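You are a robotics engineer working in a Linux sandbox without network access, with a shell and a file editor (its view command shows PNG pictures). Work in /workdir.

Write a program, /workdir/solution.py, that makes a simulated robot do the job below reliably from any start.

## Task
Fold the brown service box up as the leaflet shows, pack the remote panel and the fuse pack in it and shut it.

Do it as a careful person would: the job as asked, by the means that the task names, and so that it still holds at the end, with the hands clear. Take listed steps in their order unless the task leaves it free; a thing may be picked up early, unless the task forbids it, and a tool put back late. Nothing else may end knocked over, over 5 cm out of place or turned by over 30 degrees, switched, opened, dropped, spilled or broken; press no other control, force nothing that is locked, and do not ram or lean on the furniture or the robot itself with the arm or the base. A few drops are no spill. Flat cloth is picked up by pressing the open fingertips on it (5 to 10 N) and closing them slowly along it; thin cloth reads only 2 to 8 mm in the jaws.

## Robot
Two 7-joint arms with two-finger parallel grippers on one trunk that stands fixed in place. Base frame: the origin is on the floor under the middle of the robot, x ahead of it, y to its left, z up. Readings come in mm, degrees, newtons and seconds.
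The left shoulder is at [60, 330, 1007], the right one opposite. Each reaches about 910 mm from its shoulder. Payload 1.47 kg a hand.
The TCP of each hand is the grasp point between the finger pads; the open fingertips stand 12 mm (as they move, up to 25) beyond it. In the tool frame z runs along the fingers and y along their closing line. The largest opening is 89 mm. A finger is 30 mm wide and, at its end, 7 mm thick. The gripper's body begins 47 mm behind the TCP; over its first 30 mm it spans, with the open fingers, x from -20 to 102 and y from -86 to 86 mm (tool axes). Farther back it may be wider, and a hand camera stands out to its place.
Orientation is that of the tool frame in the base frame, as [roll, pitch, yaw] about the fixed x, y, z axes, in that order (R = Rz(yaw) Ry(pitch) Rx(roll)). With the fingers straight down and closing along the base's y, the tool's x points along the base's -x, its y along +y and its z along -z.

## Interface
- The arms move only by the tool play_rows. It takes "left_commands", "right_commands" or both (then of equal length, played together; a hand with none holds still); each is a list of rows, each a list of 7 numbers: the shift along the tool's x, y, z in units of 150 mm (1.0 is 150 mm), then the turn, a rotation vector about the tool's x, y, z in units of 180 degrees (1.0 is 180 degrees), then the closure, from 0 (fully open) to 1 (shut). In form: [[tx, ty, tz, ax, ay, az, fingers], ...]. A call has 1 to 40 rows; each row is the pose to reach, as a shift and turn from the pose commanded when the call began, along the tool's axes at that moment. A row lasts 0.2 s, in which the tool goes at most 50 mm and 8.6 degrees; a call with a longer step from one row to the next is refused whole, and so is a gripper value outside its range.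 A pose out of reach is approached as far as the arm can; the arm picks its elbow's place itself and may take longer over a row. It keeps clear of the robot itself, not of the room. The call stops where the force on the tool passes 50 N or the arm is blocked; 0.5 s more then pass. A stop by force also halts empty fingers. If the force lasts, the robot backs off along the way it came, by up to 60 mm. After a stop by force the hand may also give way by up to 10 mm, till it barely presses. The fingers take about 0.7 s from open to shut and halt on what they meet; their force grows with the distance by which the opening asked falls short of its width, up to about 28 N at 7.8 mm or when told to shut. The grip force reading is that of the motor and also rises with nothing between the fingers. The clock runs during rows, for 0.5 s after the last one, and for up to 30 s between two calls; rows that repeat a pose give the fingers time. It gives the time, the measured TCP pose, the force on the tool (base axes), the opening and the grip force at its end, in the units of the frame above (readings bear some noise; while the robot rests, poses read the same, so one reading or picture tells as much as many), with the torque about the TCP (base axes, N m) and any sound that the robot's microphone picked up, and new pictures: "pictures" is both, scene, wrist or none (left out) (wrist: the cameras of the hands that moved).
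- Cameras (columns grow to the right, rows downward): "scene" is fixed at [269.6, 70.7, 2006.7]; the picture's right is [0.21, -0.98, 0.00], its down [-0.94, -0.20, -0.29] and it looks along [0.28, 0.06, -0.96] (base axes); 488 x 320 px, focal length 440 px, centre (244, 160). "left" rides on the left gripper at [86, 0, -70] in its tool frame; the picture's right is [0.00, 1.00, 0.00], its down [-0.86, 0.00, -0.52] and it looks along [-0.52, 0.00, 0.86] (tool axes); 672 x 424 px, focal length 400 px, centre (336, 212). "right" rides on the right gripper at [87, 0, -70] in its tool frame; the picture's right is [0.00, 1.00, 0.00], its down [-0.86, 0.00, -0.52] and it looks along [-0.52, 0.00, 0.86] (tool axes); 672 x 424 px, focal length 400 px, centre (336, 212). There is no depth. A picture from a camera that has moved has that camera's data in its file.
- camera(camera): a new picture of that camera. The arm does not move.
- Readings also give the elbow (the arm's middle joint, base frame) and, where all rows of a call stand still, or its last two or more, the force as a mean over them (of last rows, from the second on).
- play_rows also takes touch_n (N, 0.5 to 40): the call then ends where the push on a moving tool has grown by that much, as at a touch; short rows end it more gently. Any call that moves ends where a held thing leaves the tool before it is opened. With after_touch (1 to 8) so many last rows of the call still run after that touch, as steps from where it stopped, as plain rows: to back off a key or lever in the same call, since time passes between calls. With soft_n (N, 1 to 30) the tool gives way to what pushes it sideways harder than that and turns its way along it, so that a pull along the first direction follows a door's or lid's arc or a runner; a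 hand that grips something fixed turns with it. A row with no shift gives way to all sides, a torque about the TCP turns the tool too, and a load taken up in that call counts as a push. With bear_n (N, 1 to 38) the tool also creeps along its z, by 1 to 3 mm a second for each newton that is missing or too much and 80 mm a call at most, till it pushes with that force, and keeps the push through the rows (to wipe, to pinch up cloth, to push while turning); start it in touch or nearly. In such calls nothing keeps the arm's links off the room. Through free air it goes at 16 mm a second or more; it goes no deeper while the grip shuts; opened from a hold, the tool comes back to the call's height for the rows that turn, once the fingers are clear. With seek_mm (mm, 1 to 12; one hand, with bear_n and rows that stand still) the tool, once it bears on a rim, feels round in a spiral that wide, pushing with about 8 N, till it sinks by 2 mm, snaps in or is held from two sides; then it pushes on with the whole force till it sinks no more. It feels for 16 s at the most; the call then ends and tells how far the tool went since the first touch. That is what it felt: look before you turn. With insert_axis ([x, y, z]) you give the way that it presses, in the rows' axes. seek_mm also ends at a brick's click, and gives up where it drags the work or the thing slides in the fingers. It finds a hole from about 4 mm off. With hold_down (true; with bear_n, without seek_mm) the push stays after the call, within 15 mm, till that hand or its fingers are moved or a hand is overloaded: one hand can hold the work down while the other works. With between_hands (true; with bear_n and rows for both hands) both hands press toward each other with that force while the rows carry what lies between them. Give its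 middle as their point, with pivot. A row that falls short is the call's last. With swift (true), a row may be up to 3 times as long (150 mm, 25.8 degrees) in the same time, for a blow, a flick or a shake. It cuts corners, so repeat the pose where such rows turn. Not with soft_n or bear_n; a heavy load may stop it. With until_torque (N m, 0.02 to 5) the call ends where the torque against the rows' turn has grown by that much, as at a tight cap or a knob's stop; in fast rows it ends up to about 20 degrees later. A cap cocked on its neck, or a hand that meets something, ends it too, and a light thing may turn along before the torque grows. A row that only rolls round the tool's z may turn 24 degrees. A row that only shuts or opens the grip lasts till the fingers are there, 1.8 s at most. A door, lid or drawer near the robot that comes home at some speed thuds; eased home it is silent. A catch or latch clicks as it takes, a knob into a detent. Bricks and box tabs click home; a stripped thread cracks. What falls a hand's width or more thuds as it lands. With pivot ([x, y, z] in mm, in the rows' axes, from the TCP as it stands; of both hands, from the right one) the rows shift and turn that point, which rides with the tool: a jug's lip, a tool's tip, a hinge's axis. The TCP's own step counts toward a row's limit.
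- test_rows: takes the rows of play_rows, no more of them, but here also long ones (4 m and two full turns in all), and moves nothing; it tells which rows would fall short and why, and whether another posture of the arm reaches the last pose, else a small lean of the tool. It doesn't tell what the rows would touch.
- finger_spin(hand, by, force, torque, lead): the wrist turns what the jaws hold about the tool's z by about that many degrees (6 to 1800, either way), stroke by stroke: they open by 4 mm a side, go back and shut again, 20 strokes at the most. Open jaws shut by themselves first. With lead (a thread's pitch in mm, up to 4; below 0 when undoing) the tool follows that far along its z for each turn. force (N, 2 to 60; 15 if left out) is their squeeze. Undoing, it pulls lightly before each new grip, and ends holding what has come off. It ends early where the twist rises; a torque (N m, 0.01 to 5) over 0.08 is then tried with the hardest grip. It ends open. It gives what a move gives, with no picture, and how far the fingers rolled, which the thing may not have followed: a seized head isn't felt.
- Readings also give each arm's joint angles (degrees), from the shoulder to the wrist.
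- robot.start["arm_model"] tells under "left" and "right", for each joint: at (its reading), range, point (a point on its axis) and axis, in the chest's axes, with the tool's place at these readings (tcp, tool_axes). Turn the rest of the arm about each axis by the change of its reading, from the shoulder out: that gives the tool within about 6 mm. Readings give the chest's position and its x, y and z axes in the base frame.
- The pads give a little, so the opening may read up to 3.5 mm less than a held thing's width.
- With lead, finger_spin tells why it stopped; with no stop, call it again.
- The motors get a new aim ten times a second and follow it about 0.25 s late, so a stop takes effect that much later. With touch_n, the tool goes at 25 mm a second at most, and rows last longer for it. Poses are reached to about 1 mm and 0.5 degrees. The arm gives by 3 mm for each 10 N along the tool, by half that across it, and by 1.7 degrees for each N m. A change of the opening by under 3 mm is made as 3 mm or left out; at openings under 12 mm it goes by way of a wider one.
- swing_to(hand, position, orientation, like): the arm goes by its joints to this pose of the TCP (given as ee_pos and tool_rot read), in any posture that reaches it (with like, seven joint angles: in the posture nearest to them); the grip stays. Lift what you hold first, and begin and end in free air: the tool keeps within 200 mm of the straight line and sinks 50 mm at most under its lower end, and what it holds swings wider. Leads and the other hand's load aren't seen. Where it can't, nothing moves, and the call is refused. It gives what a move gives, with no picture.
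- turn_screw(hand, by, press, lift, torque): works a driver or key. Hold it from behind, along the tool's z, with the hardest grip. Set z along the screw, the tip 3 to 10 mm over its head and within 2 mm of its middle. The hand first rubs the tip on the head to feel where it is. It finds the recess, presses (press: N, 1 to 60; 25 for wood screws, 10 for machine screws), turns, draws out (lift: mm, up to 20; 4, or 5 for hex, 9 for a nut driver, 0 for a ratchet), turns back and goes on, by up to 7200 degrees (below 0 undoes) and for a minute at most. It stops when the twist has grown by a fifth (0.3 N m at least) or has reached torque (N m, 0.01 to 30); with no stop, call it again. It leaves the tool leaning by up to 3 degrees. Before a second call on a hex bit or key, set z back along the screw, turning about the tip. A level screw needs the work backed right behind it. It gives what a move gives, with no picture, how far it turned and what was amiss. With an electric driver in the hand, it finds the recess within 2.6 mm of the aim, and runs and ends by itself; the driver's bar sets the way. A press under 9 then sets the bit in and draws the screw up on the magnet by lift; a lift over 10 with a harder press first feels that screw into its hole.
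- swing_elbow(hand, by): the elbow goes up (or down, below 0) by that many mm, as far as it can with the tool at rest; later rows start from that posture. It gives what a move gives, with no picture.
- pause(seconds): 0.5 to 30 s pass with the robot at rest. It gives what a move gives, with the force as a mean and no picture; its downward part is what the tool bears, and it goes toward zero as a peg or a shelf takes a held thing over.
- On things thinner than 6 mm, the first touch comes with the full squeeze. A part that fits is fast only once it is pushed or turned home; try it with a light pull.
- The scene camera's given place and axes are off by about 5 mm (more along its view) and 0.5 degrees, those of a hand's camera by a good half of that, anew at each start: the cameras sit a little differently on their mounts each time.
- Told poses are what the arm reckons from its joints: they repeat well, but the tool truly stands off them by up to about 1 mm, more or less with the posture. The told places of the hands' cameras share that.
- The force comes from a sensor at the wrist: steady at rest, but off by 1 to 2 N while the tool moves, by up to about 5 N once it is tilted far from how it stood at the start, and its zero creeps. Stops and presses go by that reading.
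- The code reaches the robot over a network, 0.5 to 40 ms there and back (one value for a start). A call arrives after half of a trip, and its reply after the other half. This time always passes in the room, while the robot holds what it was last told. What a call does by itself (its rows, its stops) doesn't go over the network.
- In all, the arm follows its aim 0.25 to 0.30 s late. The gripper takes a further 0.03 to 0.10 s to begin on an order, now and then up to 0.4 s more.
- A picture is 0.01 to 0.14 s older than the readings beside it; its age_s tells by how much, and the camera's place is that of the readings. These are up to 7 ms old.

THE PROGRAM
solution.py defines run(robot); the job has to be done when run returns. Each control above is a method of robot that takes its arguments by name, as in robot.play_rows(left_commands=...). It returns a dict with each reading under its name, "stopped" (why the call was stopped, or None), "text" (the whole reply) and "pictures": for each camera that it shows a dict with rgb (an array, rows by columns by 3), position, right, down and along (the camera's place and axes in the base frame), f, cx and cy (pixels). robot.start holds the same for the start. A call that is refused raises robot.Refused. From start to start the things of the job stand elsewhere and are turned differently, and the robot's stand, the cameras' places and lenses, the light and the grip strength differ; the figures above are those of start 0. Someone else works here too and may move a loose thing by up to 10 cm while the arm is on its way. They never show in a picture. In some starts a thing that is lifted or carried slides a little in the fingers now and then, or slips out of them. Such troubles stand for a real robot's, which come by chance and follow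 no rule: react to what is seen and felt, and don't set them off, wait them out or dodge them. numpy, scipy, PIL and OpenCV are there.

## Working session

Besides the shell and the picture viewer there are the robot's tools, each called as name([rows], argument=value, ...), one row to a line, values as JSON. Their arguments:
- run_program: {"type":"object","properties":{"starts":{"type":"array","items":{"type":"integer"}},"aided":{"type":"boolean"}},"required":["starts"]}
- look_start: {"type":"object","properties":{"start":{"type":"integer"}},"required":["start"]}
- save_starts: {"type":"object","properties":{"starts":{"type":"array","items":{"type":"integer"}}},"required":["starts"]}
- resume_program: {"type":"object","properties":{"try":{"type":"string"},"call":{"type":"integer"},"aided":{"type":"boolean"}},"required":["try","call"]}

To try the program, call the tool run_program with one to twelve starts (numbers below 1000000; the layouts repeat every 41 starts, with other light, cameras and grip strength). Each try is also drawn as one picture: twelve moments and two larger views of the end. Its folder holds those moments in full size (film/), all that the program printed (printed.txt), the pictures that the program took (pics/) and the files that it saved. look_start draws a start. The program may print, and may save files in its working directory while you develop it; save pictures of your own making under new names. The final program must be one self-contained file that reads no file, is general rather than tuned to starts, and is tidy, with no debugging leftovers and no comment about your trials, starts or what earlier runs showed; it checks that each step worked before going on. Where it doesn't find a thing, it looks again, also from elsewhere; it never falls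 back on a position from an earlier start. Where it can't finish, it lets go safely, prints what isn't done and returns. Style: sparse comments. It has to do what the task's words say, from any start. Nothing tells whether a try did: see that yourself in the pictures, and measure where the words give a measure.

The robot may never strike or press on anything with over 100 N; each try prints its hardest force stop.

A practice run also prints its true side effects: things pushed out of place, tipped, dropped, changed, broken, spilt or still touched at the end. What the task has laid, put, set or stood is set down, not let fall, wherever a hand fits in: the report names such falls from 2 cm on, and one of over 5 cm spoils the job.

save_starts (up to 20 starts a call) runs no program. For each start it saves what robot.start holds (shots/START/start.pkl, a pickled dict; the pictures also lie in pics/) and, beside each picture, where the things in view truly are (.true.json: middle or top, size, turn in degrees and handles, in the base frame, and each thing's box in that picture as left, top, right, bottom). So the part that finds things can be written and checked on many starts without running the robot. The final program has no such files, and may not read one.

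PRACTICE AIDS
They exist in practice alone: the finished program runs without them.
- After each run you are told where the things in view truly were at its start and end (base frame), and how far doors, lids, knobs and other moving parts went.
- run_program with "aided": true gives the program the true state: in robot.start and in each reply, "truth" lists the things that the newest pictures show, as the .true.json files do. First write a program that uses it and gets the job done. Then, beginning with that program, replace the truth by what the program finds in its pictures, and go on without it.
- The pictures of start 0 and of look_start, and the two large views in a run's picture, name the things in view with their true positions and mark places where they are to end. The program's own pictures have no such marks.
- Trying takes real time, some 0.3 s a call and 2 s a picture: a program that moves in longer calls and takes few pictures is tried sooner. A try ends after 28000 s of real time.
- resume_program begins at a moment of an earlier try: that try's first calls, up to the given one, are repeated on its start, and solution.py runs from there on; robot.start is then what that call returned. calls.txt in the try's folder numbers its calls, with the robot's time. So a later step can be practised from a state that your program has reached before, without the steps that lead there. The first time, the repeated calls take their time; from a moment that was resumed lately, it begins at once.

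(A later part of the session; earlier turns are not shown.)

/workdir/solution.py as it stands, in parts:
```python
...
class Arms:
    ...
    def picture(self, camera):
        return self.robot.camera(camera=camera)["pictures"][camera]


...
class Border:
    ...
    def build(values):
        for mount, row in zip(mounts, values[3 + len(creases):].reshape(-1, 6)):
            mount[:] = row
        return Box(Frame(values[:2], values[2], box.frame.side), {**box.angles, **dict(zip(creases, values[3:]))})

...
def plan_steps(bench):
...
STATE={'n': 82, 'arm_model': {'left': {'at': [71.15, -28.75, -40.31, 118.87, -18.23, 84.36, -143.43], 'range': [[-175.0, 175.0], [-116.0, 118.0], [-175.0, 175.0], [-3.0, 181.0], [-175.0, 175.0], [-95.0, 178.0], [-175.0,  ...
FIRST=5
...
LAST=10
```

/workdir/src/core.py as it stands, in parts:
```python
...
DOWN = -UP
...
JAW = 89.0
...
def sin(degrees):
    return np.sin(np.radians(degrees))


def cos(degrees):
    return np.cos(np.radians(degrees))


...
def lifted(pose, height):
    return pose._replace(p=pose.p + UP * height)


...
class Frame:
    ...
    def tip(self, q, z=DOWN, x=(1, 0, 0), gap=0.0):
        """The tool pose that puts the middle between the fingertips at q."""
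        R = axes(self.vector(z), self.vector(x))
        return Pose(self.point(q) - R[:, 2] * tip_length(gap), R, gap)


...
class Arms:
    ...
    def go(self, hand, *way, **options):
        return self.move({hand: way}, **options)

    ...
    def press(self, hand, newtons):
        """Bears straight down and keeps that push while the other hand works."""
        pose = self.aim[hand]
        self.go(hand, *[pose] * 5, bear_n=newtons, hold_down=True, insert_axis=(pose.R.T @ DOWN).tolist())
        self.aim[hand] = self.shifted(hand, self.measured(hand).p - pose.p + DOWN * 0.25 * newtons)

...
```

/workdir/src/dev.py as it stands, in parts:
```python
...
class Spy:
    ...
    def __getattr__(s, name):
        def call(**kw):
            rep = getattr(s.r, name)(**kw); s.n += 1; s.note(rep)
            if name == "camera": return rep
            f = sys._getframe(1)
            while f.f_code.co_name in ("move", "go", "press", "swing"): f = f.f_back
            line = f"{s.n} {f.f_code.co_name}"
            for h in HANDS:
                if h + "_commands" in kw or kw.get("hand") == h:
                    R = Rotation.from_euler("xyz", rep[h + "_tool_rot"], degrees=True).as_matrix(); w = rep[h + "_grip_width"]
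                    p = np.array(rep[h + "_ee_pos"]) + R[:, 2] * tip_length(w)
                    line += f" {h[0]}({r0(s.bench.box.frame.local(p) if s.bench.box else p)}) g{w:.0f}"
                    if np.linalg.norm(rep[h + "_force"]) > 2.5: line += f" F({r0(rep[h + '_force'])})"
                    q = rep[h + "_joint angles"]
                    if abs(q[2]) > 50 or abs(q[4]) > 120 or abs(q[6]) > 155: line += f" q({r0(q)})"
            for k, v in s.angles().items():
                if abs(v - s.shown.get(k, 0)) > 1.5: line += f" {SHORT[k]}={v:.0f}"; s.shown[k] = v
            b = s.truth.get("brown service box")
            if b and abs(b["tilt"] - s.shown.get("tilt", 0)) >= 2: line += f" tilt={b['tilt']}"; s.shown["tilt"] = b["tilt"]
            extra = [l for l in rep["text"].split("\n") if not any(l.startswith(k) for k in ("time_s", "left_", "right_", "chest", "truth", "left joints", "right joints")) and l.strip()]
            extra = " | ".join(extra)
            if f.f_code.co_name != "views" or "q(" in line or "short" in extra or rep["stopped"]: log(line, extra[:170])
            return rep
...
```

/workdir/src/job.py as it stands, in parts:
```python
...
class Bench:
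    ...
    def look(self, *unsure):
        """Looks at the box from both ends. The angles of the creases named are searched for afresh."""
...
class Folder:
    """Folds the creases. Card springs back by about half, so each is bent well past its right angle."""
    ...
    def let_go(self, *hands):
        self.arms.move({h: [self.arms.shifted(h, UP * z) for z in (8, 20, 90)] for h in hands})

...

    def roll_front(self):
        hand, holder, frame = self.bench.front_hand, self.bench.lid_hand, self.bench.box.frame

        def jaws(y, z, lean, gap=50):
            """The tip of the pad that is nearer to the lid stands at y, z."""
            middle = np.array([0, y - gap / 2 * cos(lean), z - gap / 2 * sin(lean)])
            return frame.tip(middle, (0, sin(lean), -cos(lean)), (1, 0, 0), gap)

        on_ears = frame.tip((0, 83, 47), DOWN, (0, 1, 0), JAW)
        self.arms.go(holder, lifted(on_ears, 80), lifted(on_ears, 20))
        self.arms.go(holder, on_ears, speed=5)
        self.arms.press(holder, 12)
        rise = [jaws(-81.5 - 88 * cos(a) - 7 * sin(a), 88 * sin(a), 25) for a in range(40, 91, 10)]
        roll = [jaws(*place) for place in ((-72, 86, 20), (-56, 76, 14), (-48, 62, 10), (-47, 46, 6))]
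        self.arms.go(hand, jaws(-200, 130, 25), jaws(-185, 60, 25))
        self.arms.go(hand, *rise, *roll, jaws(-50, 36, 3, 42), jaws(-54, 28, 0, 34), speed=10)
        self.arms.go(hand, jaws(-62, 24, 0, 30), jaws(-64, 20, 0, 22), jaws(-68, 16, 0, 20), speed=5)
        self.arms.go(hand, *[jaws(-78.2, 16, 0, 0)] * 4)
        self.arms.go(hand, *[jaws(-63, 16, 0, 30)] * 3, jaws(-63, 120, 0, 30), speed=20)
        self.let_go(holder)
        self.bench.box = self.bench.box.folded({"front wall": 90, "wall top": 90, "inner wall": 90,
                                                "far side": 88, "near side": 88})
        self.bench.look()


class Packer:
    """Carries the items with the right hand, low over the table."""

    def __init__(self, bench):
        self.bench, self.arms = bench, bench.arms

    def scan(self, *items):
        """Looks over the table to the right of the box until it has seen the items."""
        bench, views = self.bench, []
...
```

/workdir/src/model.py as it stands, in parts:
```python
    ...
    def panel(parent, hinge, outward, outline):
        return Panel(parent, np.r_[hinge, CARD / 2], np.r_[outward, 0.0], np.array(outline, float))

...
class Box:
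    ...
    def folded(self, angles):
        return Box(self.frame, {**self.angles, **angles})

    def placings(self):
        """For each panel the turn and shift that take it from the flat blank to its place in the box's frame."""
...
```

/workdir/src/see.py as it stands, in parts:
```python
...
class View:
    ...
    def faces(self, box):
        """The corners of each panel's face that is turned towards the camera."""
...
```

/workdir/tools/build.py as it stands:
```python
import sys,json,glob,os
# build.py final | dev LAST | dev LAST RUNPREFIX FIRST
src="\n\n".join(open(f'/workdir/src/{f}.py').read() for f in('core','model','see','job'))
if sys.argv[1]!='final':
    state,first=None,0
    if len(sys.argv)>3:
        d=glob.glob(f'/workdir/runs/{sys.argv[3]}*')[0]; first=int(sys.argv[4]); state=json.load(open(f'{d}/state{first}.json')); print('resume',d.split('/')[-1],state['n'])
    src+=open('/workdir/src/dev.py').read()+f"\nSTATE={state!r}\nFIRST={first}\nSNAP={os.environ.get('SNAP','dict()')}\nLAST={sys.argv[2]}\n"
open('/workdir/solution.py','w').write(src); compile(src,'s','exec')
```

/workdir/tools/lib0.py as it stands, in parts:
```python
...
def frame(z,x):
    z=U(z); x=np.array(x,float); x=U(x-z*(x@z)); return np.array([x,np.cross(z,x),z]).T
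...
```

```bash
cd /workdir && tools/lg | tail -40; ls runs/022_start22/film runs/022_start22/pics; cat runs/022_start22/printed.txt
```

```text
108 ears r(75 -49 32) g19 Ffe=160 Fs=87 
109 ears r(84 -90 100) g61 Ffe=83 Fs=65 
110 ears r(-159 -116 33) g61 
111 ears r(-76 -50 33) g18 Ns=86 Nfe=162 
112 ears r(-85 -90 100) g58 Ns=66 Nfe=87 
  LOOK 115 True q=0.95 at 472.5 18.9 4.2 err -0.5 -2.1 0.2 Fs=63/65 Ffe=80/83 Ns=63/66 Nfe=81/87
== 8 fold the back ears (call 116)
119 ears l(157 116 30) g60 
120 ears l(75 51 32) g18 Fs=84 Fbe=164 
121 ears l(84 90 100) g60 Fs=64 Fbe=88 
122 ears l(-158 117 32) g60 
123 ears l(-76 51 32) g19 Ns=86 Nbe=160 
124 ears l(-84 91 100) g58 Ns=66 Nbe=87 
  LOOK 127 True q=0.96 at 472.9 20.0 4.5 err -0.1 -1.0 -0.5 Fs=63/64 Ffe=80/83 Fbe=84/88 Ns=64/66 Nfe=83/87 Nbe=82/87
== 9 raise the front wall (call 128)
131 raise_front r(-66 -178 -16) g0 fw=3 
132 raise_front r(-20 -90 80) g0 Ffe=88 fw=86 wt=6 iw=5 
133 raise_front r(-66 -201 79) g0 Ffe=83 fw=41 wt=1 iw=1 
  LOOK 136 True q=0.98 at 473.5 21.0 4.5 err -0.5 -0.0 -0.5 fw=40/41 Fs=63/64 Ffe=71/83 Fbe=87/88 Ns=64/66 Nfe=78/87 Nbe=85/87
== 10 roll the front wall over the ears (call 137)
138 roll_front l(1 83 67) g89 
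139 roll_front l(2 83 50) g90 F(1 0 4) Ns=74 Fs=71 
140 roll_front l(2 83 40) g91 F(1 0 4) Ns=83 Fs=80 
141 roll_front r(0 -208 50) g50 Ns=92 Nbe=89 Ffe=87 Fs=91 Fbe=90 
142 roll_front r(0 -167 58) g51 F(0 -2 2) fw=46 
143 roll_front r(0 -140 74) g52 F(0 -2 2) fw=61 Nfe=89 
144 roll_front r(0 -111 80) g52 F(-0 -2 3) Ffe=89 fw=73 wt=5 iw=4 
145 roll_front r(0 -78 73) g54 F(0 -1 4) fw=86 wt=8 iw=7 
146 roll_front r(1 -70 49) g55 F(-3 -1 12) fw=82 wt=17 iw=16 
147 roll_front r(1 -72 38) g63 F(-4 -4 15) fw=75 iw=44 
148 roll_front r(1 -77 30) g67 F(-3 -4 13) fw=66 wt=20 iw=57 
149 roll_front r(1 -80 27) g68 F(-4 -6 14) fw=62 iw=64 
150 roll_front r(1 -81 26) g68 F(-3 -6 14) 
151 roll_front r(1 -81 26) g68 F(-3 -6 14) 
152 roll_front r(1 -82 24) g69 F(-2 -6 12) fw=59 iw=69 
153 roll_front r(0 -83 64) g36 F(-2 -4 5) fw=76 wt=4 iw=19 stopped in row 4 (right hand): the held thing left the tool; the commanded pose is now the measured one
154 let_go l(-0 83 113) g89 Ns=69 Nbe=87 Ffe=83 Fs=68 fw=46 wt=13 Nfe=87 Fbe=87 iw=54 stopped in row 4 (right hand): the held thing left the tool; the commanded pose is now the measured one
  LOOK 156 False q=0.46 at 473.5 21.0 4.5 err 3.5 -30.0 0.5 fw=90/44 wt=90/8 iw=90/38 Fs=88/68 Ffe=71/83 Fbe=87/87 Ns=88/69 Nfe=78/87 Nbe=85/87
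  LOOK 159 True q=0.65 at 470.1 50.9 3.6 err 0.1 -0.1 -0.4 fw=90/44 wt=90/8 iw=90/38 Fs=67/68 Ffe=46/83 Fbe=86/87 Ns=67/69 Nfe=43/87 Nbe=84/87
== 11 END (call 160)
runs/022_start22/film:
00_57s.png
01_76s.png
02_96s.png
03_110s.png
04_133s.png
05_153s.png
06_185s.png
07_208s.png
08_247s.png
09_279s.png
10_330s.png
11_361s.png

runs/022_start22/pics:
121_right.json
121_right.png
122_left.json
122_left.png
133_right.json
133_right.png
134_left.json
134_left.png
147_right.json
147_right.png
148_left.json
148_left.png
161_right.json
161_right.png
162_left.json
162_left.png
171_right.json
171_right.png
172_left.json
172_left.png
194_right.json
194_right.png
195_left.json
195_left.png
197_right.json
197_right.png
198_left.json
198_left.png
```

View /workdir/runs/022_start22/film.png

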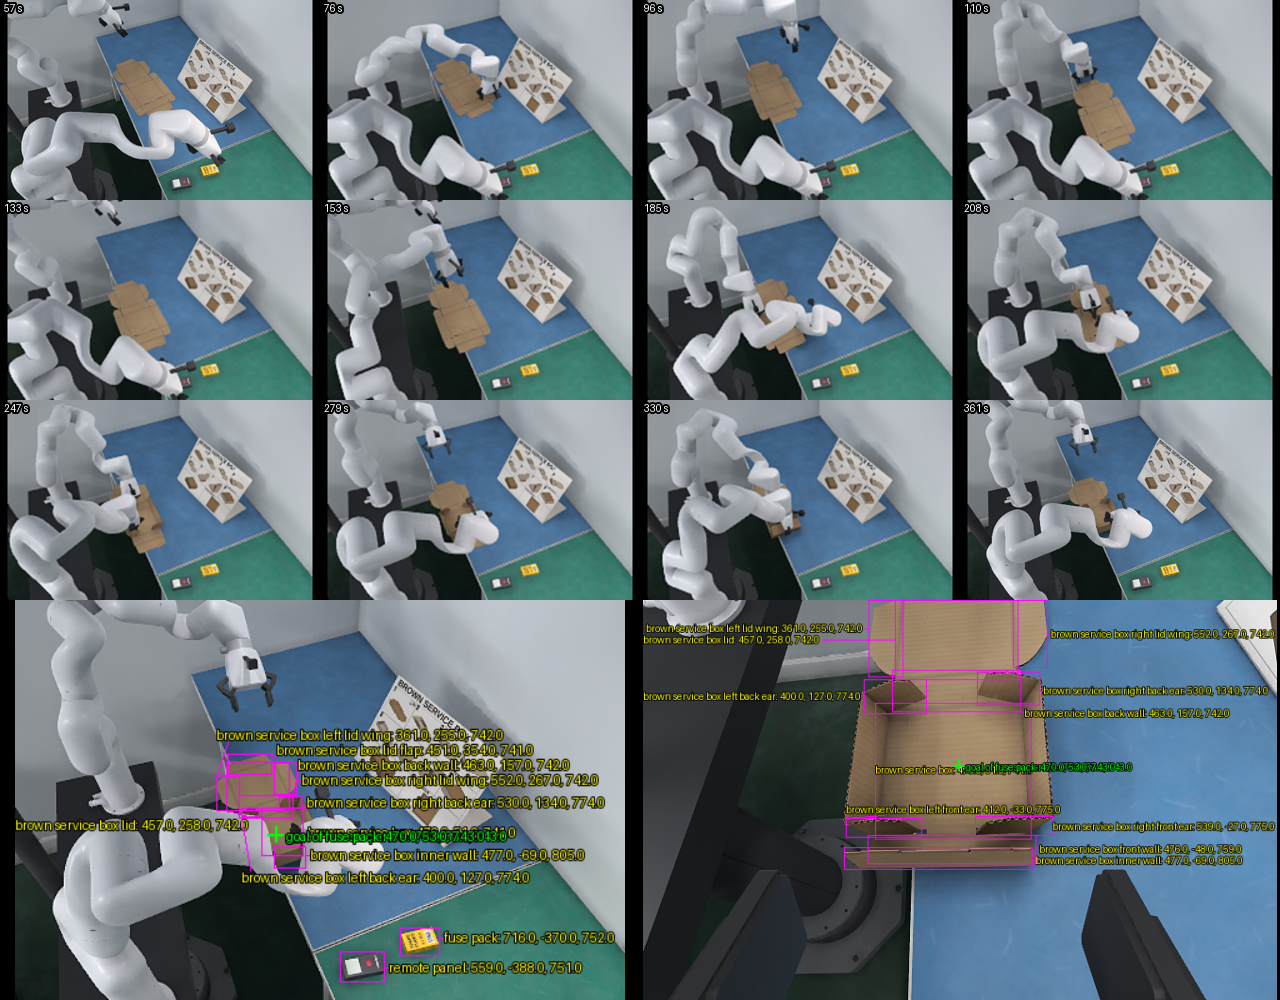

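```bash
cd /workdir && SNAP='dict(roll_front=(1,"right"))' python3 tools/build.py dev 10 022 10
```

```text
resume 022_start22 137
```

resume_program(try="022_start22", call=137, aided=true)

```text
start 22: the program ran to its end; ended at 370 s after 64 calls; force stops 0; side effects: none; picture: runs/023_start22/film.png
truly, at the start (base frame, mm): brown service box middle [565.0, 222.0, 741.0], turned 12.0 degrees; remote panel middle [534.0, -176.0, 751.0], turned -175.0 degrees; brown service box inside top [565.0, 223.0, 743.0], turned 12.0 degrees; fuse pack middle [735.0, -196.0, 752.0], turned 164.0 degrees; brown service box left side middle [461.0, 199.0, 741.0], turned to -0.0 degrees (shut 90.0, open 0.0); brown service box left back ear middle [439.0, 302.0, 741.0], turned to 0.0 degrees (shut 90.0, open 0.0); brown service box left front ear middle [485.0, 94.0, 741.0], turned to -0.0 degrees (shut 90.0, open 0.0); brown service box back wall middle [542.0, 325.0, 741.0], turned to -0.0 degrees (shut 90.0, open 0.0); brown service box front wall middle [588.0, 118.0, 741.0], turned to -0.0 degrees (shut 90.0, open 0.0); brown service box left lid wing middle [426.0, 406.0, 741.0], turned to 0.0 degrees (shut 90.0, open 0.0); brown service box wall top middle [594.0, 91.0, 741.0], turned to -0.0 degrees (shut 90.0, open 0.0); brown service box inner wall middle [600.0, 64.0, 741.0], turned to 0.0 degrees (shut 90.0, open 0.0); brown service box lid middle [520.0, 424.0, 741.0], turned to 0.0 degrees (shut 90.0, open 0.0); brown service box right side middle [669.0, 245.0, 741.0], turned to -0.0 degrees (shut 90.0, open 0.0); brown service box right back ear middle [646.0, 348.0, 741.0], turned to 0.0 degrees (shut 90.0, open 0.0);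 brown service box right front ear middle [692.0, 140.0, 741.0], turned to -0.0 degrees (shut 90.0, open 0.0)
truly, at the end (base frame, mm): brown service box middle [470.0, 45.0, 741.0], turned 4.0 degrees; remote panel middle [559.0, -388.0, 751.0], turned 83.0 degrees; brown service box inside top [470.0, 46.0, 743.0], turned 4.0 degrees; fuse pack middle [716.0, -370.0, 752.0], turned 86.0 degrees; brown service box inner wall middle [478.0, -74.0, 806.0], turned to 38.3 degrees (shut 90.0, open 0.0); brown service box wall top middle [478.0, -73.0, 779.0], turned to 7.9 degrees (shut 90.0, open 0.0); brown service box right front ear middle [539.0, -33.0, 775.0], turned to 82.6 degrees (shut 90.0, open 0.0); brown service box front wall middle [476.0, -54.0, 759.0], turned to 45.6 degrees (shut 90.0, open 0.0); brown service box lid flap middle [452.0, 348.0, 741.0], turned to -0.0 degrees (shut 90.0, open 0.0); brown service box left front ear middle [412.0, -39.0, 775.0], turned to 86.9 degrees (shut 90.0, open 0.0); brown service box lid middle [458.0, 251.0, 741.0], turned to 0.0 degrees (shut 90.0, open 0.0); brown service box right lid wing middle [553.0, 260.0, 742.0], turned to 0.0 degrees (shut 90.0, open 0.0); brown service box left lid wing middle [362.0, 249.0, 742.0], turned to 0.0 degrees (shut 90.0, open 0.0); brown service box right back ear middle [531.0, 128.0, 774.0], turned to 86.9 degrees (shut 90.0, open 0.0); brown service box right side middle [561.0, 50.0, 764.0], turned to 68.1 degrees (shut 90.0, open 0.0); brown service box back wall middle [464.0, 151.0, 741.0], turned to -0.0 degrees (shut 90.0, open 0.0)
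truly, parts that move: brown service box left side turns from 90 (shut) to 0 (open) degrees: -0 at the start, -5.3 to 134.6 on the way, 69.2 at the end; brown service box left back ear turns from 90 (shut) to 0 (open) degrees: 0 at the start, -0.8 to 160.4 on the way, 86.5 at the end; brown service box left front ear turns from 90 (shut) to 0 (open) degrees: -0 at the start, -0.8 to 161.9 on the way, 86.9 at the end; brown service box back wall turns from 90 (shut) to 0 (open) degrees: -0 at the start, -0.5 to -0 on the way, -0 at the end; brown service box front wall turns from 90 (shut) to 0 (open) degrees: -0 at the start, -0 to 86.9 on the way, 45.6 at the end; brown service box left lid wing turns from 90 (shut) to 0 (open) degrees: 0 at the start, 0 to 0 on the way, 0 at the end; brown service box wall top turns from 90 (shut) to 0 (open) degrees: -0 at the start, -0 to 18.9 on the way, 7.9 at the end; brown service box inner wall turns from 90 (shut) to 0 (open) degrees: 0 at the start, 0 to 67.4 on the way, 38.3 at the end
```

```bash
cd /workdir && tools/lg | head -30
```

```text
== 10 roll the front wall over the ears (call 137)
138 roll_front l(-0 83 126) g89 Ffe=83 Nfe=87 fw=41 Ns=66 Fs=64 Nbe=87 Fbe=88 
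140 roll_front l(0 83 68) g89 
142 roll_front l(2 82 50) g90 F(1 0 5) Ns=74 Fs=72 
144 roll_front l(1 82 41) g91 F(0 0 4) Ns=82 Fs=80 
145 roll_front r(-0 -223 120) g50 Ffe=87 Ns=92 Fs=90 
147 roll_front r(-0 -209 49) g50 Nbe=88 
149 roll_front r(1 -179 48) g51 F(0 -3 2) fw=38 
151 roll_front r(0 -166 57) g51 F(1 -2 2) fw=45 
153 roll_front r(-0 -153 66) g52 F(2 -2 2) fw=54 
155 roll_front r(-0 -140 72) g52 F(2 -2 2) iw=2 wt=2 Nfe=89 fw=61 
157 roll_front r(-0 -124 76) g52 F(0 -2 3) Ffe=89 fw=67 
159 roll_front r(-0 -112 78) g53 F(-0 -2 3) iw=4 wt=4 fw=72 
161 roll_front r(-0 -95 78) g53 F(-0 -1 3) fw=79 
163 roll_front r(-0 -79 71) g54 F(0 -1 4) iw=7 wt=8 fw=84 
165 roll_front r(-0 -72 59) g55 F(-0 -0 4) fw=87 
167 roll_front r(0 -69 48) g57 F(-2 0 9) iw=15 wt=17 fw=83 
169 roll_front r(1 -68 48) g56 F(-6 -2 20) iw=18 
171 roll_front r(1 -70 39) g63 F(-4 -3 16) iw=41 fw=77 
173 roll_front r(1 -77 35) g64 F(-4 -4 16) iw=50 fw=69 
175 roll_front r(1 -75 31) g67 F(-3 -4 14) iw=56 wt=19 
177 roll_front r(1 -78 27) g68 F(-4 -4 13) iw=64 fw=64 
179 roll_front r(1 -79 26) g68 F(-3 -5 12) 
181 roll_front r(1 -79 26) g68 F(-3 -5 12) 
183 roll_front r(1 -79 26) g68 F(-3 -5 12) 
185 roll_front r(1 -79 26) g68 F(-3 -5 12) 
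187 roll_front r(1 -80 26) g68 F(-3 -6 14) iw=67 fw=61 
189 roll_front r(1 -80 26) g68 F(-3 -6 13) 
191 roll_front r(1 -80 26) g68 F(-3 -6 13) 
193 roll_front r(-1 -78 70) g32 F(0 -0 2) iw=58 wt=13 fw=64 stopped in row 4 (right hand): the held thing left the tool; the commanded pose is now the measured one
```

```bash
cd /workdir && tools/snaps 3 0.6 147r 149r 155r 163r 167r 179r
```

```text
(no output)
```

View /tmp/m.png

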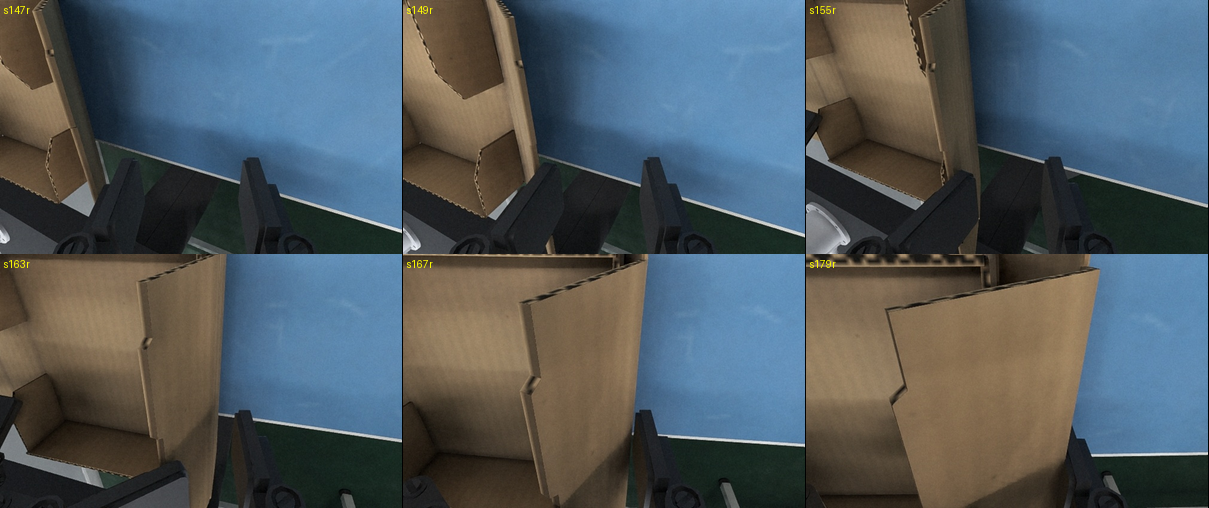

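```bash
cd /workdir
cat >> src/model.py <<'E'

    def outside(self, name, x, y):
        """Where a point of the blank's underside now is, and the direction in which a push there folds its panel."""
        R, shift = self.placings()[name]
        return R @ (x, y, 0) + shift, R[:, 2]
E
python3 - <<'E'
import re
s=open('/workdir/src/job.py').read()
a=s.index("    def roll_front(self):"); b=s.index("class Packer:")
s=s[:a]+'''    def roll_front(self):
        hand, holder, box = self.bench.front_hand, self.bench.lid_hand, self.bench.box

        def jaws(y, z, lean, gap):
            """The tip of the pad that is nearer to the lid stands at y, z."""
            middle = np.array([0, y - gap / 2 * cos(lean), z - gap / 2 * sin(lean)])
            return box.frame.tip(middle, (0, sin(lean), -cos(lean)), (1, 0, 0), gap)

        def pushing(wall, top, inner, lean, gap, at=-170):
            point, push = box.folded({"front wall": wall, "wall top": top, "inner wall": inner}).outside("inner wall", 0, at)
            back = np.array([0, cos(lean), sin(lean)])
            return jaws(*(point - 7 * back * np.clip(0.5 + 2 * back @ push, 0, 1))[1:], lean, gap)

        on_ears = box.frame.tip((0, 83, 47), DOWN, (0, 1, 0), JAW)
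        self.arms.go(holder, lifted(on_ears, 80), lifted(on_ears, 20))
        self.arms.go(holder, on_ears, speed=5)
        self.arms.press(holder, 12)
        roll = [pushing(*stage) for stage in (
            (35, 0, 0, 60, 0), (50, 0, 0, 58, 0), (65, 2, 2, 54, 0), (80, 4, 4, 48, 0), (90, 12, 8, 40, 0),
            (90, 30, 10, 32, 0), (90, 50, 10, 24, 24), (90, 70, 10, 20, 50), (90, 85, 15, 16, 50), (90, 90, 30, 12, 44),
            (90, 90, 50, 6, 36), (90, 90, 70, 0, 26))]
        self.arms.go(hand, jaws(-200, 130, 50, 0), jaws(-190, 40, 60, 0))
        self.arms.go(hand, *roll, speed=10)
        self.arms.go(hand, *[jaws(-78.2, 16, 0, 0)] * 4)
        self.arms.go(hand, *[jaws(-63, 16, 0, 30)] * 3, jaws(-63, 120, 0, 30), speed=20)
        self.let_go(holder)
        self.bench.box = self.bench.box.folded({"front wall": 90, "wall top": 90, "inner wall": 90,
                                                "far side": 88, "near side": 88})
        self.bench.look()


'''+s[b:]
open('/workdir/src/job.py','w').write(s)
E
python3 tools/dry.py && SNAP='dict(roll_front=(1,"right"))' python3 tools/build.py dev 10 022 10
```

```text
490 104 calls 205 s  step:reach/hands/table 0:553/375/412 1:651/341/-6 2:728/417/-2 3:648/259/269 4:542/417/352 5:713/29/3 6:529/29/4 7:667/54/4 8:657/54/4 9:529/110/4 10:561/38/16
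325 104 calls 202 s  step:reach/hands/table 0:553/375/359 1:501/318/-6 2:584/417/-2 3:596/277/268 4:498/419/339 5:536/29/3 6:401/29/4 7:479/54/4 8:568/54/4 9:477/110/4 10:512/38/16
resume 022_start22 137
```

resume_program(try="022_start22", call=137, aided=true)

```text
start 22: the program ran to its end; ended at 350 s after 55 calls; force stops 0; side effects: none; picture: runs/024_start22/film.png
truly, at the start (base frame, mm): brown service box middle [565.0, 222.0, 741.0], turned 12.0 degrees; remote panel middle [534.0, -176.0, 751.0], turned -175.0 degrees; brown service box inside top [565.0, 223.0, 743.0], turned 12.0 degrees; fuse pack middle [735.0, -196.0, 752.0], turned 164.0 degrees; brown service box left side middle [461.0, 199.0, 741.0], turned to -0.0 degrees (shut 90.0, open 0.0); brown service box left back ear middle [439.0, 302.0, 741.0], turned to 0.0 degrees (shut 90.0, open 0.0); brown service box left front ear middle [485.0, 94.0, 741.0], turned to -0.0 degrees (shut 90.0, open 0.0); brown service box back wall middle [542.0, 325.0, 741.0], turned to -0.0 degrees (shut 90.0, open 0.0); brown service box front wall middle [588.0, 118.0, 741.0], turned to -0.0 degrees (shut 90.0, open 0.0); brown service box left lid wing middle [426.0, 406.0, 741.0], turned to 0.0 degrees (shut 90.0, open 0.0); brown service box wall top middle [594.0, 91.0, 741.0], turned to -0.0 degrees (shut 90.0, open 0.0); brown service box inner wall middle [600.0, 64.0, 741.0], turned to 0.0 degrees (shut 90.0, open 0.0); brown service box lid middle [520.0, 424.0, 741.0], turned to 0.0 degrees (shut 90.0, open 0.0); brown service box right side middle [669.0, 245.0, 741.0], turned to -0.0 degrees (shut 90.0, open 0.0); brown service box right back ear middle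 [646.0, 348.0, 741.0], turned to 0.0 degrees (shut 90.0, open 0.0); brown service box right front ear middle [692.0, 140.0, 741.0], turned to -0.0 degrees (shut 90.0, open 0.0)
truly, at the end (base frame, mm): brown service box middle [474.0, 17.0, 742.0], turned 4.0 degrees; remote panel middle [559.0, -388.0, 751.0], turned 83.0 degrees; brown service box inside top [474.0, 19.0, 743.0], turned 4.0 degrees; fuse pack middle [716.0, -370.0, 752.0], turned 86.0 degrees; brown service box inner wall middle [481.0, -74.0, 801.0], turned to 37.1 degrees (shut 90.0, open 0.0); brown service box wall top middle [482.0, -94.0, 783.0], turned to 53.8 degrees (shut 90.0, open 0.0); brown service box right front ear middle [544.0, -60.0, 775.0], turned to 82.7 degrees (shut 90.0, open 0.0); brown service box left front ear middle [417.0, -67.0, 775.0], turned to 87.1 degrees (shut 90.0, open 0.0); brown service box front wall middle [481.0, -79.0, 761.0], turned to 51.1 degrees (shut 90.0, open 0.0); brown service box lid flap middle [452.0, 320.0, 741.0], turned to 0.0 degrees (shut 90.0, open 0.0); brown service box lid middle [459.0, 224.0, 742.0], turned to -0.0 degrees (shut 90.0, open 0.0); brown service box left lid wing middle [363.0, 220.0, 742.0], turned to 0.0 degrees (shut 90.0, open 0.0); brown service box right lid wing middle [555.0, 234.0, 742.0], turned to 0.0 degrees (shut 90.0, open 0.0); brown service box right side middle [565.0, 24.0, 764.0], turned to 68.1 degrees (shut 90.0, open 0.0); brown service box left side middle [384.0, 11.0, 765.0], turned to 69.3 degrees (shut 90.0, open 0.0); brown service box left back ear middle [404.0, 94.0, 774.0], turned to 82.8 degrees (shut 90.0, open 0.0)
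truly, parts that move: brown service box left side turns from 90 (shut) to 0 (open) degrees: -0 at the start, -0 to 92 on the way, 69.3 at the end; brown service box left back ear turns from 90 (shut) to 0 (open) degrees: 0 at the start, 0 to 89.1 on the way, 82.8 at the end; brown service box left front ear turns from 90 (shut) to 0 (open) degrees: -0 at the start, -0 to 90 on the way, 87.1 at the end; brown service box back wall turns from 90 (shut) to 0 (open) degrees: -0 at the start, -0 to 1.3 on the way, 0 at the end; brown service box front wall turns from 90 (shut) to 0 (open) degrees: -0 at the start, -0 to 90.5 on the way, 51.1 at the end; brown service box left lid wing turns from 90 (shut) to 0 (open) degrees: 0 at the start, 0 to 0 on the way, 0 at the end; brown service box wall top turns from 90 (shut) to 0 (open) degrees: -0 at the start, -0 to 98 on the way, 53.8 at the end; brown service box inner wall turns from 90 (shut) to 0 (open) degrees: 0 at the start, 0 to 68.3 on the way, 37.1 at the end
```

```bash
cd /workdir && tools/lg | tail -32
```

```text
== 10 roll the front wall over the ears (call 137)
138 roll_front l(-1 83 128) g89 Ffe=83 Nfe=87 fw=41 Ns=66 Fs=64 Nbe=87 Fbe=88 
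140 roll_front l(0 83 68) g89 
142 roll_front l(0 82 50) g90 F(1 0 5) Ns=74 Fs=72 
144 roll_front l(1 83 40) g91 F(0 0 4) Ns=82 Fs=80 
145 roll_front r(0 -201 130) g0 Ffe=86 Ns=92 Fs=89 Nbe=89 Fbe=90 
147 roll_front r(1 -191 40) g0 
149 roll_front r(0 -159 45) g0 
151 roll_front r(-0 -144 62) g0 Ffe=88 fw=49 
153 roll_front r(-0 -123 76) g0 iw=2 wt=2 Nfe=89 fw=64 
155 roll_front r(1 -99 84) g0 iw=3 wt=4 fw=77 
157 roll_front r(1 -78 84) g0 iw=5 wt=7 Ffe=90 fw=90 
159 roll_front r(0 -67 79) g0 F(-1 -4 2) iw=12 wt=20 
161 roll_front r(1 -64 68) g25 F(-1 -2 4) wt=38 
163 roll_front r(1 -68 54) g51 F(-1 -1 4) wt=59 
165 roll_front r(1 -65 44) g52 F(-1 0 6) iw=21 wt=71 
167 roll_front r(1 -67 34) g45 F(-1 -0 4) iw=34 wt=85 
169 roll_front r(1 -69 27) g36 F(-0 0 3) wt=97 
171 roll_front r(-0 -73 20) g27 F(0 3 4) iw=57 
173 roll_front r(-0 -73 20) g20 F(-2 5 10) iw=65 wt=95 
175 roll_front r(-0 -73 20) g20 F(-2 5 10) 
177 roll_front r(-0 -73 20) g20 F(-2 5 10) 
179 roll_front r(-0 -73 20) g20 F(-3 4 10) 
181 roll_front r(-1 -77 16) g30 F(-1 3 4) iw=68 wt=92 
183 roll_front r(-1 -77 16) g30 F(-1 3 4) 
185 roll_front r(-1 -77 16) g30 F(-1 2 4) 
187 roll_front r(-1 -79 117) g30 iw=37 wt=54 fw=51 Fs=91 Nbe=85 Fbe=85 
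189 let_go l(-1 83 113) g89 Ffe=83 Nfe=87 Ns=69 Fs=68 Nbe=83 Fbe=83 
  LOOK 191 True q=0.92 at 474.4 17.8 4.2 err 0.4 0.8 0.2 fw=75/51 wt=113/54 iw=108/37 Fs=68/68 Ffe=82/83 Fbe=84/83 Ns=67/69 Nfe=86/87 Nbe=83/83
== 11 END (call 192)
```

```bash
cd /workdir && tools/snaps 2 0.8 169r 171r 179r 185r
```

```text
(no output)
```

View /tmp/m.png

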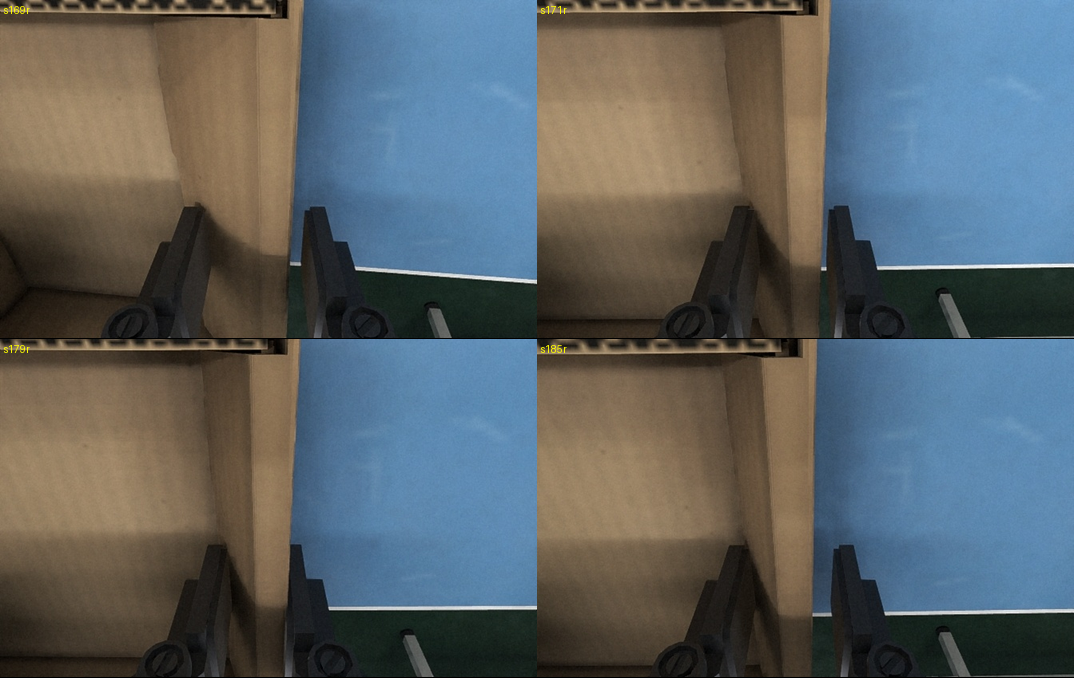

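```bash
cd /workdir && cat > tools/build.py <<'E'
import sys,json,glob,os
# build.py final | dev LAST | dev LAST RUNPREFIX FIRST | exp FILE RUNPREFIX STATE CALL
src="\n\n".join(open(f'/workdir/src/{f}.py').read() for f in('core','model','see','job'))
if sys.argv[1]!='final':
    state,first,last=None,0,sys.argv[2]
    if len(sys.argv)>3:
        d=glob.glob(f'/workdir/runs/{sys.argv[3]}*')[0]; first=int(sys.argv[4]); state=json.load(open(f'{d}/state{first}.json'))
        if len(sys.argv)>5: state['n']=int(sys.argv[5])
        print('resume',d.split('/')[-1],state['n'])
    if sys.argv[1]=='exp':
        src+="\n"+open(sys.argv[2]).read()+f"\ndef plan_steps(b): return [('exp',lambda:experiment(b,b.arms))]*{first+1}\n"; last=first
    src+=open('/workdir/src/dev.py').read()+f"\nSTATE={state!r}\nFIRST={first}\nSNAP={os.environ.get('SNAP','dict()')}\nLAST={last}\n"
open('/workdir/solution.py','w').write(src); compile(src,'s','exec')
E
python3 - <<'E'
s=open('/workdir/src/dev.py').read()
s=s.replace("""                    q = rep[h + "_joint angles"]""","""                    if rep[h + "_grip_force"] > 3 and w > 1: line += f" G{rep[h + '_grip_force']:.0f}"
                    q = rep[h + "_joint angles"]""")
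open('/workdir/src/dev.py','w').write(s)
E
cat > /tmp/e1.py <<'E'
def experiment(b,arms):
    hand,box=b.front_hand,b.box
    def jaws(y,z,gap): return box.frame.tip((0,y,z),DOWN,(1,0,0),gap)
    arms.go(hand,jaws(-70,22,28))
    for g in (22,18,14,10): arms.go(hand,*[jaws(-83+g/2,22,g)]*3)
    arms.go(hand,*[jaws(-69,20,32)]*3)
    arms.go(hand,jaws(-69,10,32),speed=5)
    for g in (26,22,18,14,10): arms.go(hand,*[jaws(-83+g/2,10,g)]*3)
    arms.go(hand,*[jaws(-78,14,0)]*6)
    cv2.imwrite("sar.jpg", arms.picture("right")["rgb"][:, :, ::-1]); cv2.imwrite("sal.jpg", arms.picture("left")["rgb"][:, :, ::-1])
    arms.go(hand,*[jaws(-78,14,0)]*15)
E
python3 tools/build.py exp /tmp/e1.py 024 10 171
```

```text
resume 024_start22 171
```

resume_program(try="024_start22", call=171, aided=true)

```text
start 22: the program ran to its end; ended at 354 s after 16 calls; force stops 0; side effects: service box front is still touched; service box inner is still touched; service box right back ear is still touched; service box left back ear is still touched; picture: runs/025_start22/film.png
truly, at the start (base frame, mm): brown service box middle [565.0, 222.0, 741.0], turned 12.0 degrees; remote panel middle [534.0, -176.0, 751.0], turned -175.0 degrees; brown service box inside top [565.0, 223.0, 743.0], turned 12.0 degrees; fuse pack middle [735.0, -196.0, 752.0], turned 164.0 degrees; brown service box left side middle [461.0, 199.0, 741.0], turned to -0.0 degrees (shut 90.0, open 0.0); brown service box left back ear middle [439.0, 302.0, 741.0], turned to 0.0 degrees (shut 90.0, open 0.0); brown service box left front ear middle [485.0, 94.0, 741.0], turned to -0.0 degrees (shut 90.0, open 0.0); brown service box back wall middle [542.0, 325.0, 741.0], turned to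 -0.0 degrees (shut 90.0, open 0.0); brown service box front wall middle [588.0, 118.0, 741.0], turned to -0.0 degrees (shut 90.0, open 0.0); brown service box left lid wing middle [426.0, 406.0, 741.0], turned to 0.0 degrees (shut 90.0, open 0.0); brown service box wall top middle [594.0, 91.0, 741.0], turned to -0.0 degrees (shut 90.0, open 0.0); brown service box inner wall middle [600.0, 64.0, 741.0], turned to 0.0 degrees (shut 90.0, open 0.0); brown service box lid middle [520.0, 424.0, 741.0], turned to 0.0 degrees (shut 90.0, open 0.0); brown service box right side middle [669.0, 245.0, 741.0], turned to -0.0 degrees (shut 90.0, open 0.0); brown service box right back ear middle [646.0, 348.0, 741.0], turned to 0.0 degrees (shut 90.0, open 0.0); brown service box right front ear middle [692.0, 140.0, 741.0], turned to -0.0 degrees (shut 90.0, open 0.0)
truly, at the end (base frame, mm): brown service box middle [474.0, 20.0, 743.0], turned 4.0 degrees; remote panel middle [559.0, -388.0, 751.0], turned 83.0 degrees; brown service box inside top [474.0, 21.0, 745.0], turned 4.0 degrees; fuse pack middle [716.0, -370.0, 752.0], turned 86.0 degrees; brown service box inner wall middle [480.0, -55.0, 772.0], turned to 110.4 degrees (shut 90.0, open 0.0); brown service box front wall middle [481.0, -61.0, 770.0], turned to 90.0 degrees (shut 90.0, open 0.0); brown service box wall top middle [480.0, -57.0, 795.0], turned to 69.7 degrees (shut 90.0, open 0.0); brown service box back wall middle [466.0, 125.0, 742.0], turned to 1.3 degrees (shut 90.0, open 0.0); brown service box right front ear middle [532.0, -54.0, 769.0], turned to 89.6 degrees (shut 90.0, open 0.0); brown service box right back ear middle [522.0, 103.0, 766.0], turned to 88.3 degrees (shut 90.0, open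 0.0); brown service box left back ear middle [415.0, 95.0, 765.0], turned to 88.2 degrees (shut 90.0, open 0.0); brown service box left side middle [394.0, 14.0, 768.0], turned to 91.8 degrees (shut 90.0, open 0.0); brown service box right side middle [555.0, 26.0, 768.0], turned to 90.9 degrees (shut 90.0, open 0.0); brown service box lid middle [459.0, 226.0, 742.0], turned to -0.0 degrees (shut 90.0, open 0.0); brown service box right lid wing middle [554.0, 237.0, 742.0], turned to 0.0 degrees (shut 90.0, open 0.0); brown service box left lid wing middle [363.0, 222.0, 741.0], turned to 0.0 degrees (shut 90.0, open 0.0)
truly, parts that move: brown service box left side turns from 90 (shut) to 0 (open) degrees: -0 at the start, -0 to 92 on the way, 91.8 at the end; brown service box left back ear turns from 90 (shut) to 0 (open) degrees: 0 at the start, 0 to 89.1 on the way, 88.2 at the end; brown service box left front ear turns from 90 (shut) to 0 (open) degrees: -0 at the start, -0 to 90 on the way, 89.6 at the end; brown service box back wall turns from 90 (shut) to 0 (open) degrees: -0 at the start, -0 to 1.3 on the way, 1.3 at the end; brown service box front wall turns from 90 (shut) to 0 (open) degrees: -0 at the start, -0 to 90.5 on the way, 90 at the end; brown service box left lid wing turns from 90 (shut) to 0 (open) degrees: 0 at the start, 0 to 0 on the way, 0 at the end; brown service box wall top turns from 90 (shut) to 0 (open) degrees: -0 at the start, -0 to 98 on the way, 69.7 at the end; brown service box inner wall turns from 90 (shut) to 0 (open) degrees: 0 at the start, 0 to 110.4 on the way, 110.4 at the end
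```

```bash
cd /workdir && tools/lg | tail -32; tools/snaps 2 0.9 ar al
```

```text
== 10 exp (call 171)
172 experiment r(-0 -72 21) g26 F(-0 1 3) wt=98 iw=54 fw=90 Nfe=90 Nbe=89 Fbe=90 Ffe=90 Ns=92 Fs=91 
173 experiment r(-1 -72 20) g23 F(1 2 0) G3 iw=57 
174 experiment r(-1 -73 21) g21 F(-2 2 2) G8 iw=62 
175 experiment r(-1 -74 21) g20 F(-0 5 1) G20 wt=94 iw=67 
176 experiment r(-1 -74 21) g20 F(-1 6 0) G20 
177 experiment r(-1 -71 18) g32 iw=56 
178 experiment r(1 -69 10) g32 iw=59 
179 experiment r(0 -71 10) g26 G4 wt=96 iw=63 
180 experiment r(0 -72 10) g24 G9 wt=94 iw=66 
181 experiment r(1 -73 10) g22 F(-1 2 2) G13 wt=87 iw=77 
182 experiment r(-0 -74 10) g19 F(-1 3 1) G18 wt=81 iw=86 
183 experiment r(0 -77 10) g14 F(-2 3 1) G13 wt=71 iw=103 
184 experiment r(1 -80 13) g9 F(-0 -3 -2) G23 iw=110 Fbe=88 
187 experiment r(-0 -79 13) g9 F(0 -3 -3) G23 
== 11 END (call 187)
```

View /tmp/m.png

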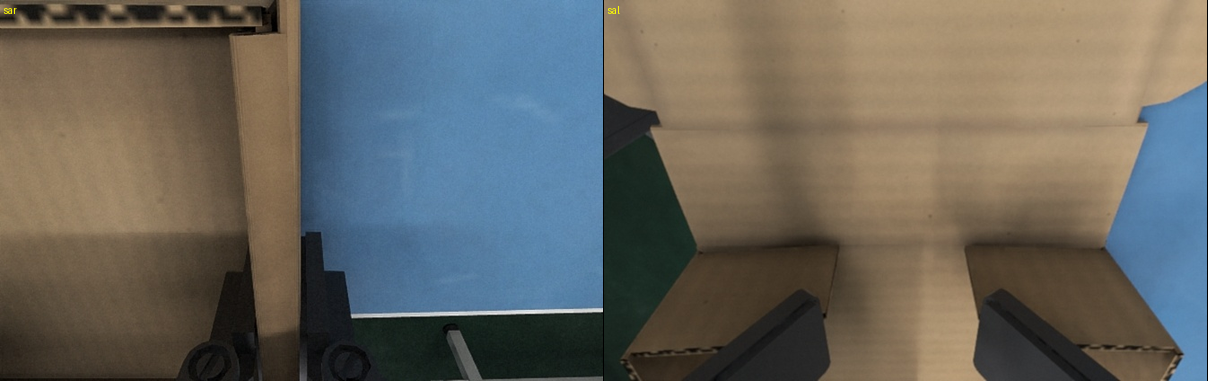

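```bash
cd /workdir && cat > /tmp/e1.py <<'E'
def experiment(b,arms):
    hand,box=b.front_hand,b.box; F=Folder(b)
    def jaws(y,z,gap): return box.frame.tip((0,y,z),DOWN,(1,0,0),gap)
    arms.go(hand,jaws(-69,18,32))
    arms.go(hand,jaws(-69,9,32),speed=5)
    arms.go(hand,*[jaws(-83+g/2,9,g) for g in (26,22,18,14,10)],*[jaws(-78.2,9,0)]*5)
    arms.go(hand,*[jaws(-78.2,9,13)]*4)
    arms.go(hand,*[jaws(-78.2,9,20)]*4)
    arms.go(hand,jaws(-78.2,70,20),speed=15)
    arms.go(hand,*[jaws(-77,70,0)]*3)
    arms.go(hand,jaws(-77,56,0),jaws(-77,48,0),speed=5)
    arms.go(hand,jaws(-77,120,0))
    F.let_go(b.lid_hand)
    b.box = b.box.folded({"front wall": 90, "wall top": 90, "inner wall": 90,"far side": 88, "near side": 88})
    b.look()
E
python3 tools/build.py exp /tmp/e1.py 024 10 171
```

```text
resume 024_start22 171
```

resume_program(try="024_start22", call=171, aided=true)

```text
start 22: the program ran to its end; ended at 356 s after 13 calls; force stops 0; side effects: none; picture: runs/026_start22/film.png
truly, at the start (base frame, mm): brown service box middle [565.0, 222.0, 741.0], turned 12.0 degrees; remote panel middle [534.0, -176.0, 751.0], turned -175.0 degrees; brown service box inside top [565.0, 223.0, 743.0], turned 12.0 degrees; fuse pack middle [735.0, -196.0, 752.0], turned 164.0 degrees; brown service box left side middle [461.0, 199.0, 741.0], turned to -0.0 degrees (shut 90.0, open 0.0); brown service box left back ear middle [439.0, 302.0, 741.0], turned to 0.0 degrees (shut 90.0, open 0.0); brown service box left front ear middle [485.0, 94.0, 741.0], turned to -0.0 degrees (shut 90.0, open 0.0); brown service box back wall middle [542.0, 325.0, 741.0], turned to -0.0 degrees (shut 90.0, open 0.0); brown service box front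 wall middle [588.0, 118.0, 741.0], turned to -0.0 degrees (shut 90.0, open 0.0); brown service box left lid wing middle [426.0, 406.0, 741.0], turned to 0.0 degrees (shut 90.0, open 0.0); brown service box wall top middle [594.0, 91.0, 741.0], turned to -0.0 degrees (shut 90.0, open 0.0); brown service box inner wall middle [600.0, 64.0, 741.0], turned to 0.0 degrees (shut 90.0, open 0.0); brown service box lid middle [520.0, 424.0, 741.0], turned to 0.0 degrees (shut 90.0, open 0.0); brown service box right side middle [669.0, 245.0, 741.0], turned to -0.0 degrees (shut 90.0, open 0.0); brown service box right back ear middle [646.0, 348.0, 741.0], turned to 0.0 degrees (shut 90.0, open 0.0); brown service box right front ear middle [692.0, 140.0, 741.0], turned to -0.0 degrees (shut 90.0, open 0.0)
truly, at the end (base frame, mm): brown service box middle [469.0, 3.0, 741.0], turned 12.0 degrees; remote panel middle [559.0, -388.0, 751.0], turned 83.0 degrees; brown service box inside top [469.0, 4.0, 743.0], turned 12.0 degrees; fuse pack middle [716.0, -370.0, 752.0], turned 86.0 degrees; brown service box inner wall middle [487.0, -85.0, 797.0], turned to 49.7 degrees (shut 90.0, open 0.0); brown service box wall top middle [492.0, -107.0, 783.0], turned to 52.2 degrees (shut 90.0, open 0.0); brown service box left front ear middle [424.0, -88.0, 774.0], turned to 86.0 degrees (shut 90.0, open 0.0); brown service box front wall middle [489.0, -93.0, 761.0], turned to 50.8 degrees (shut 90.0, open 0.0); brown service box right front ear middle [546.0, -64.0, 774.0], turned to 84.3 degrees (shut 90.0, open 0.0); brown service box lid flap middle [409.0, 300.0, 751.0], turned to 0.6 degrees (shut 90.0, open 0.0); brown service box lid middle [428.0, 206.0, 747.0],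 turned to -1.0 degrees (shut 90.0, open 0.0); brown service box right lid wing middle [521.0, 228.0, 747.0], turned to 0.0 degrees (shut 90.0, open 0.0); brown service box left side middle [381.0, -15.0, 765.0], turned to 70.1 degrees (shut 90.0, open 0.0); brown service box right side middle [557.0, 21.0, 765.0], turned to 71.6 degrees (shut 90.0, open 0.0); brown service box left lid wing middle [333.0, 190.0, 747.0], turned to 0.0 degrees (shut 90.0, open 0.0); brown service box right back ear middle [515.0, 97.0, 773.0], turned to 79.4 degrees (shut 90.0, open 0.0)
truly, parts that move: brown service box left side turns from 90 (shut) to 0 (open) degrees: -0 at the start, -0 to 91.6 on the way, 70.1 at the end; brown service box left back ear turns from 90 (shut) to 0 (open) degrees: 0 at the start, 0 to 88.9 on the way, 78 at the end; brown service box left front ear turns from 90 (shut) to 0 (open) degrees: -0 at the start, -0 to 86 on the way, 86 at the end; brown service box back wall turns from 90 (shut) to 0 (open) degrees: -0 at the start, -0 to 22 on the way, 8.6 at the end; brown service box front wall turns from 90 (shut) to 0 (open) degrees: -0 at the start, -0 to 90.5 on the way, 50.8 at the end; brown service box left lid wing turns from 90 (shut) to 0 (open) degrees: 0 at the start, 0 to 0 on the way, 0 at the end; brown service box wall top turns from 90 (shut) to 0 (open) degrees: -0 at the start, -0 to 98 on the way, 52.2 at the end; brown service box inner wall turns from 90 (shut) to 0 (open) degrees: 0 at the start, 0 to 95.2 on the way, 49.7 at the end
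```

```bash
cd /workdir && tools/lg | tail -32
```

```text
== 10 exp (call 171)
172 experiment r(-0 -71 16) g32 F(-1 2 3) wt=98 iw=53 fw=90 Nbe=89 Fbe=90 Ffe=90 Ns=92 Fs=91 
173 experiment r(-1 -69 9) g32 F(-1 1 3) iw=56 
174 experiment r(-1 -75 9) g19 F(-1 6 1) G17 wt=79 iw=89 
175 experiment r(-1 -76 9) g17 G11 wt=75 iw=95 
176 experiment r(-0 -78 9) g21 F(-1 5 -0) wt=77 iw=92 Nbe=87 Fbe=87 
177 experiment r(1 -82 70) g20 wt=66 iw=59 fw=84 bw=9 Nbe=81 Fbe=80 tilt=9 
178 experiment r(1 -81 70) g12 F(0 -7 2) G23 wt=67 iw=88 fw=90 
179 experiment r(1 -81 48) g11 F(-1 -9 4) G23 wt=75 iw=93 bw=1 Nbe=85 Fbe=83 tilt=1 
180 experiment r(-1 -75 120) g12 F(0 3 -3) G23 wt=55 iw=84 fw=84 bw=22 Nbe=81 Fbe=81 Ns=89 lid=5 tilt=27 
181 let_go l(-1 83 113) g89 wt=62 iw=89 fw=87 bw=9 Nbe=78 Fbe=79 Fs=89 lid=3 tilt=17 
  LOOK 183 True q=0.64 at 468.7 2.9 11.2 err -0.3 -0.1 -0.8 fw=92/51 wt=90/52 iw=90/50 Fs=70/72 Ffe=72/84 Fbe=80/79 Ns=68/70 Nfe=73/86 Nbe=79/78
== 11 END (call 184)
```

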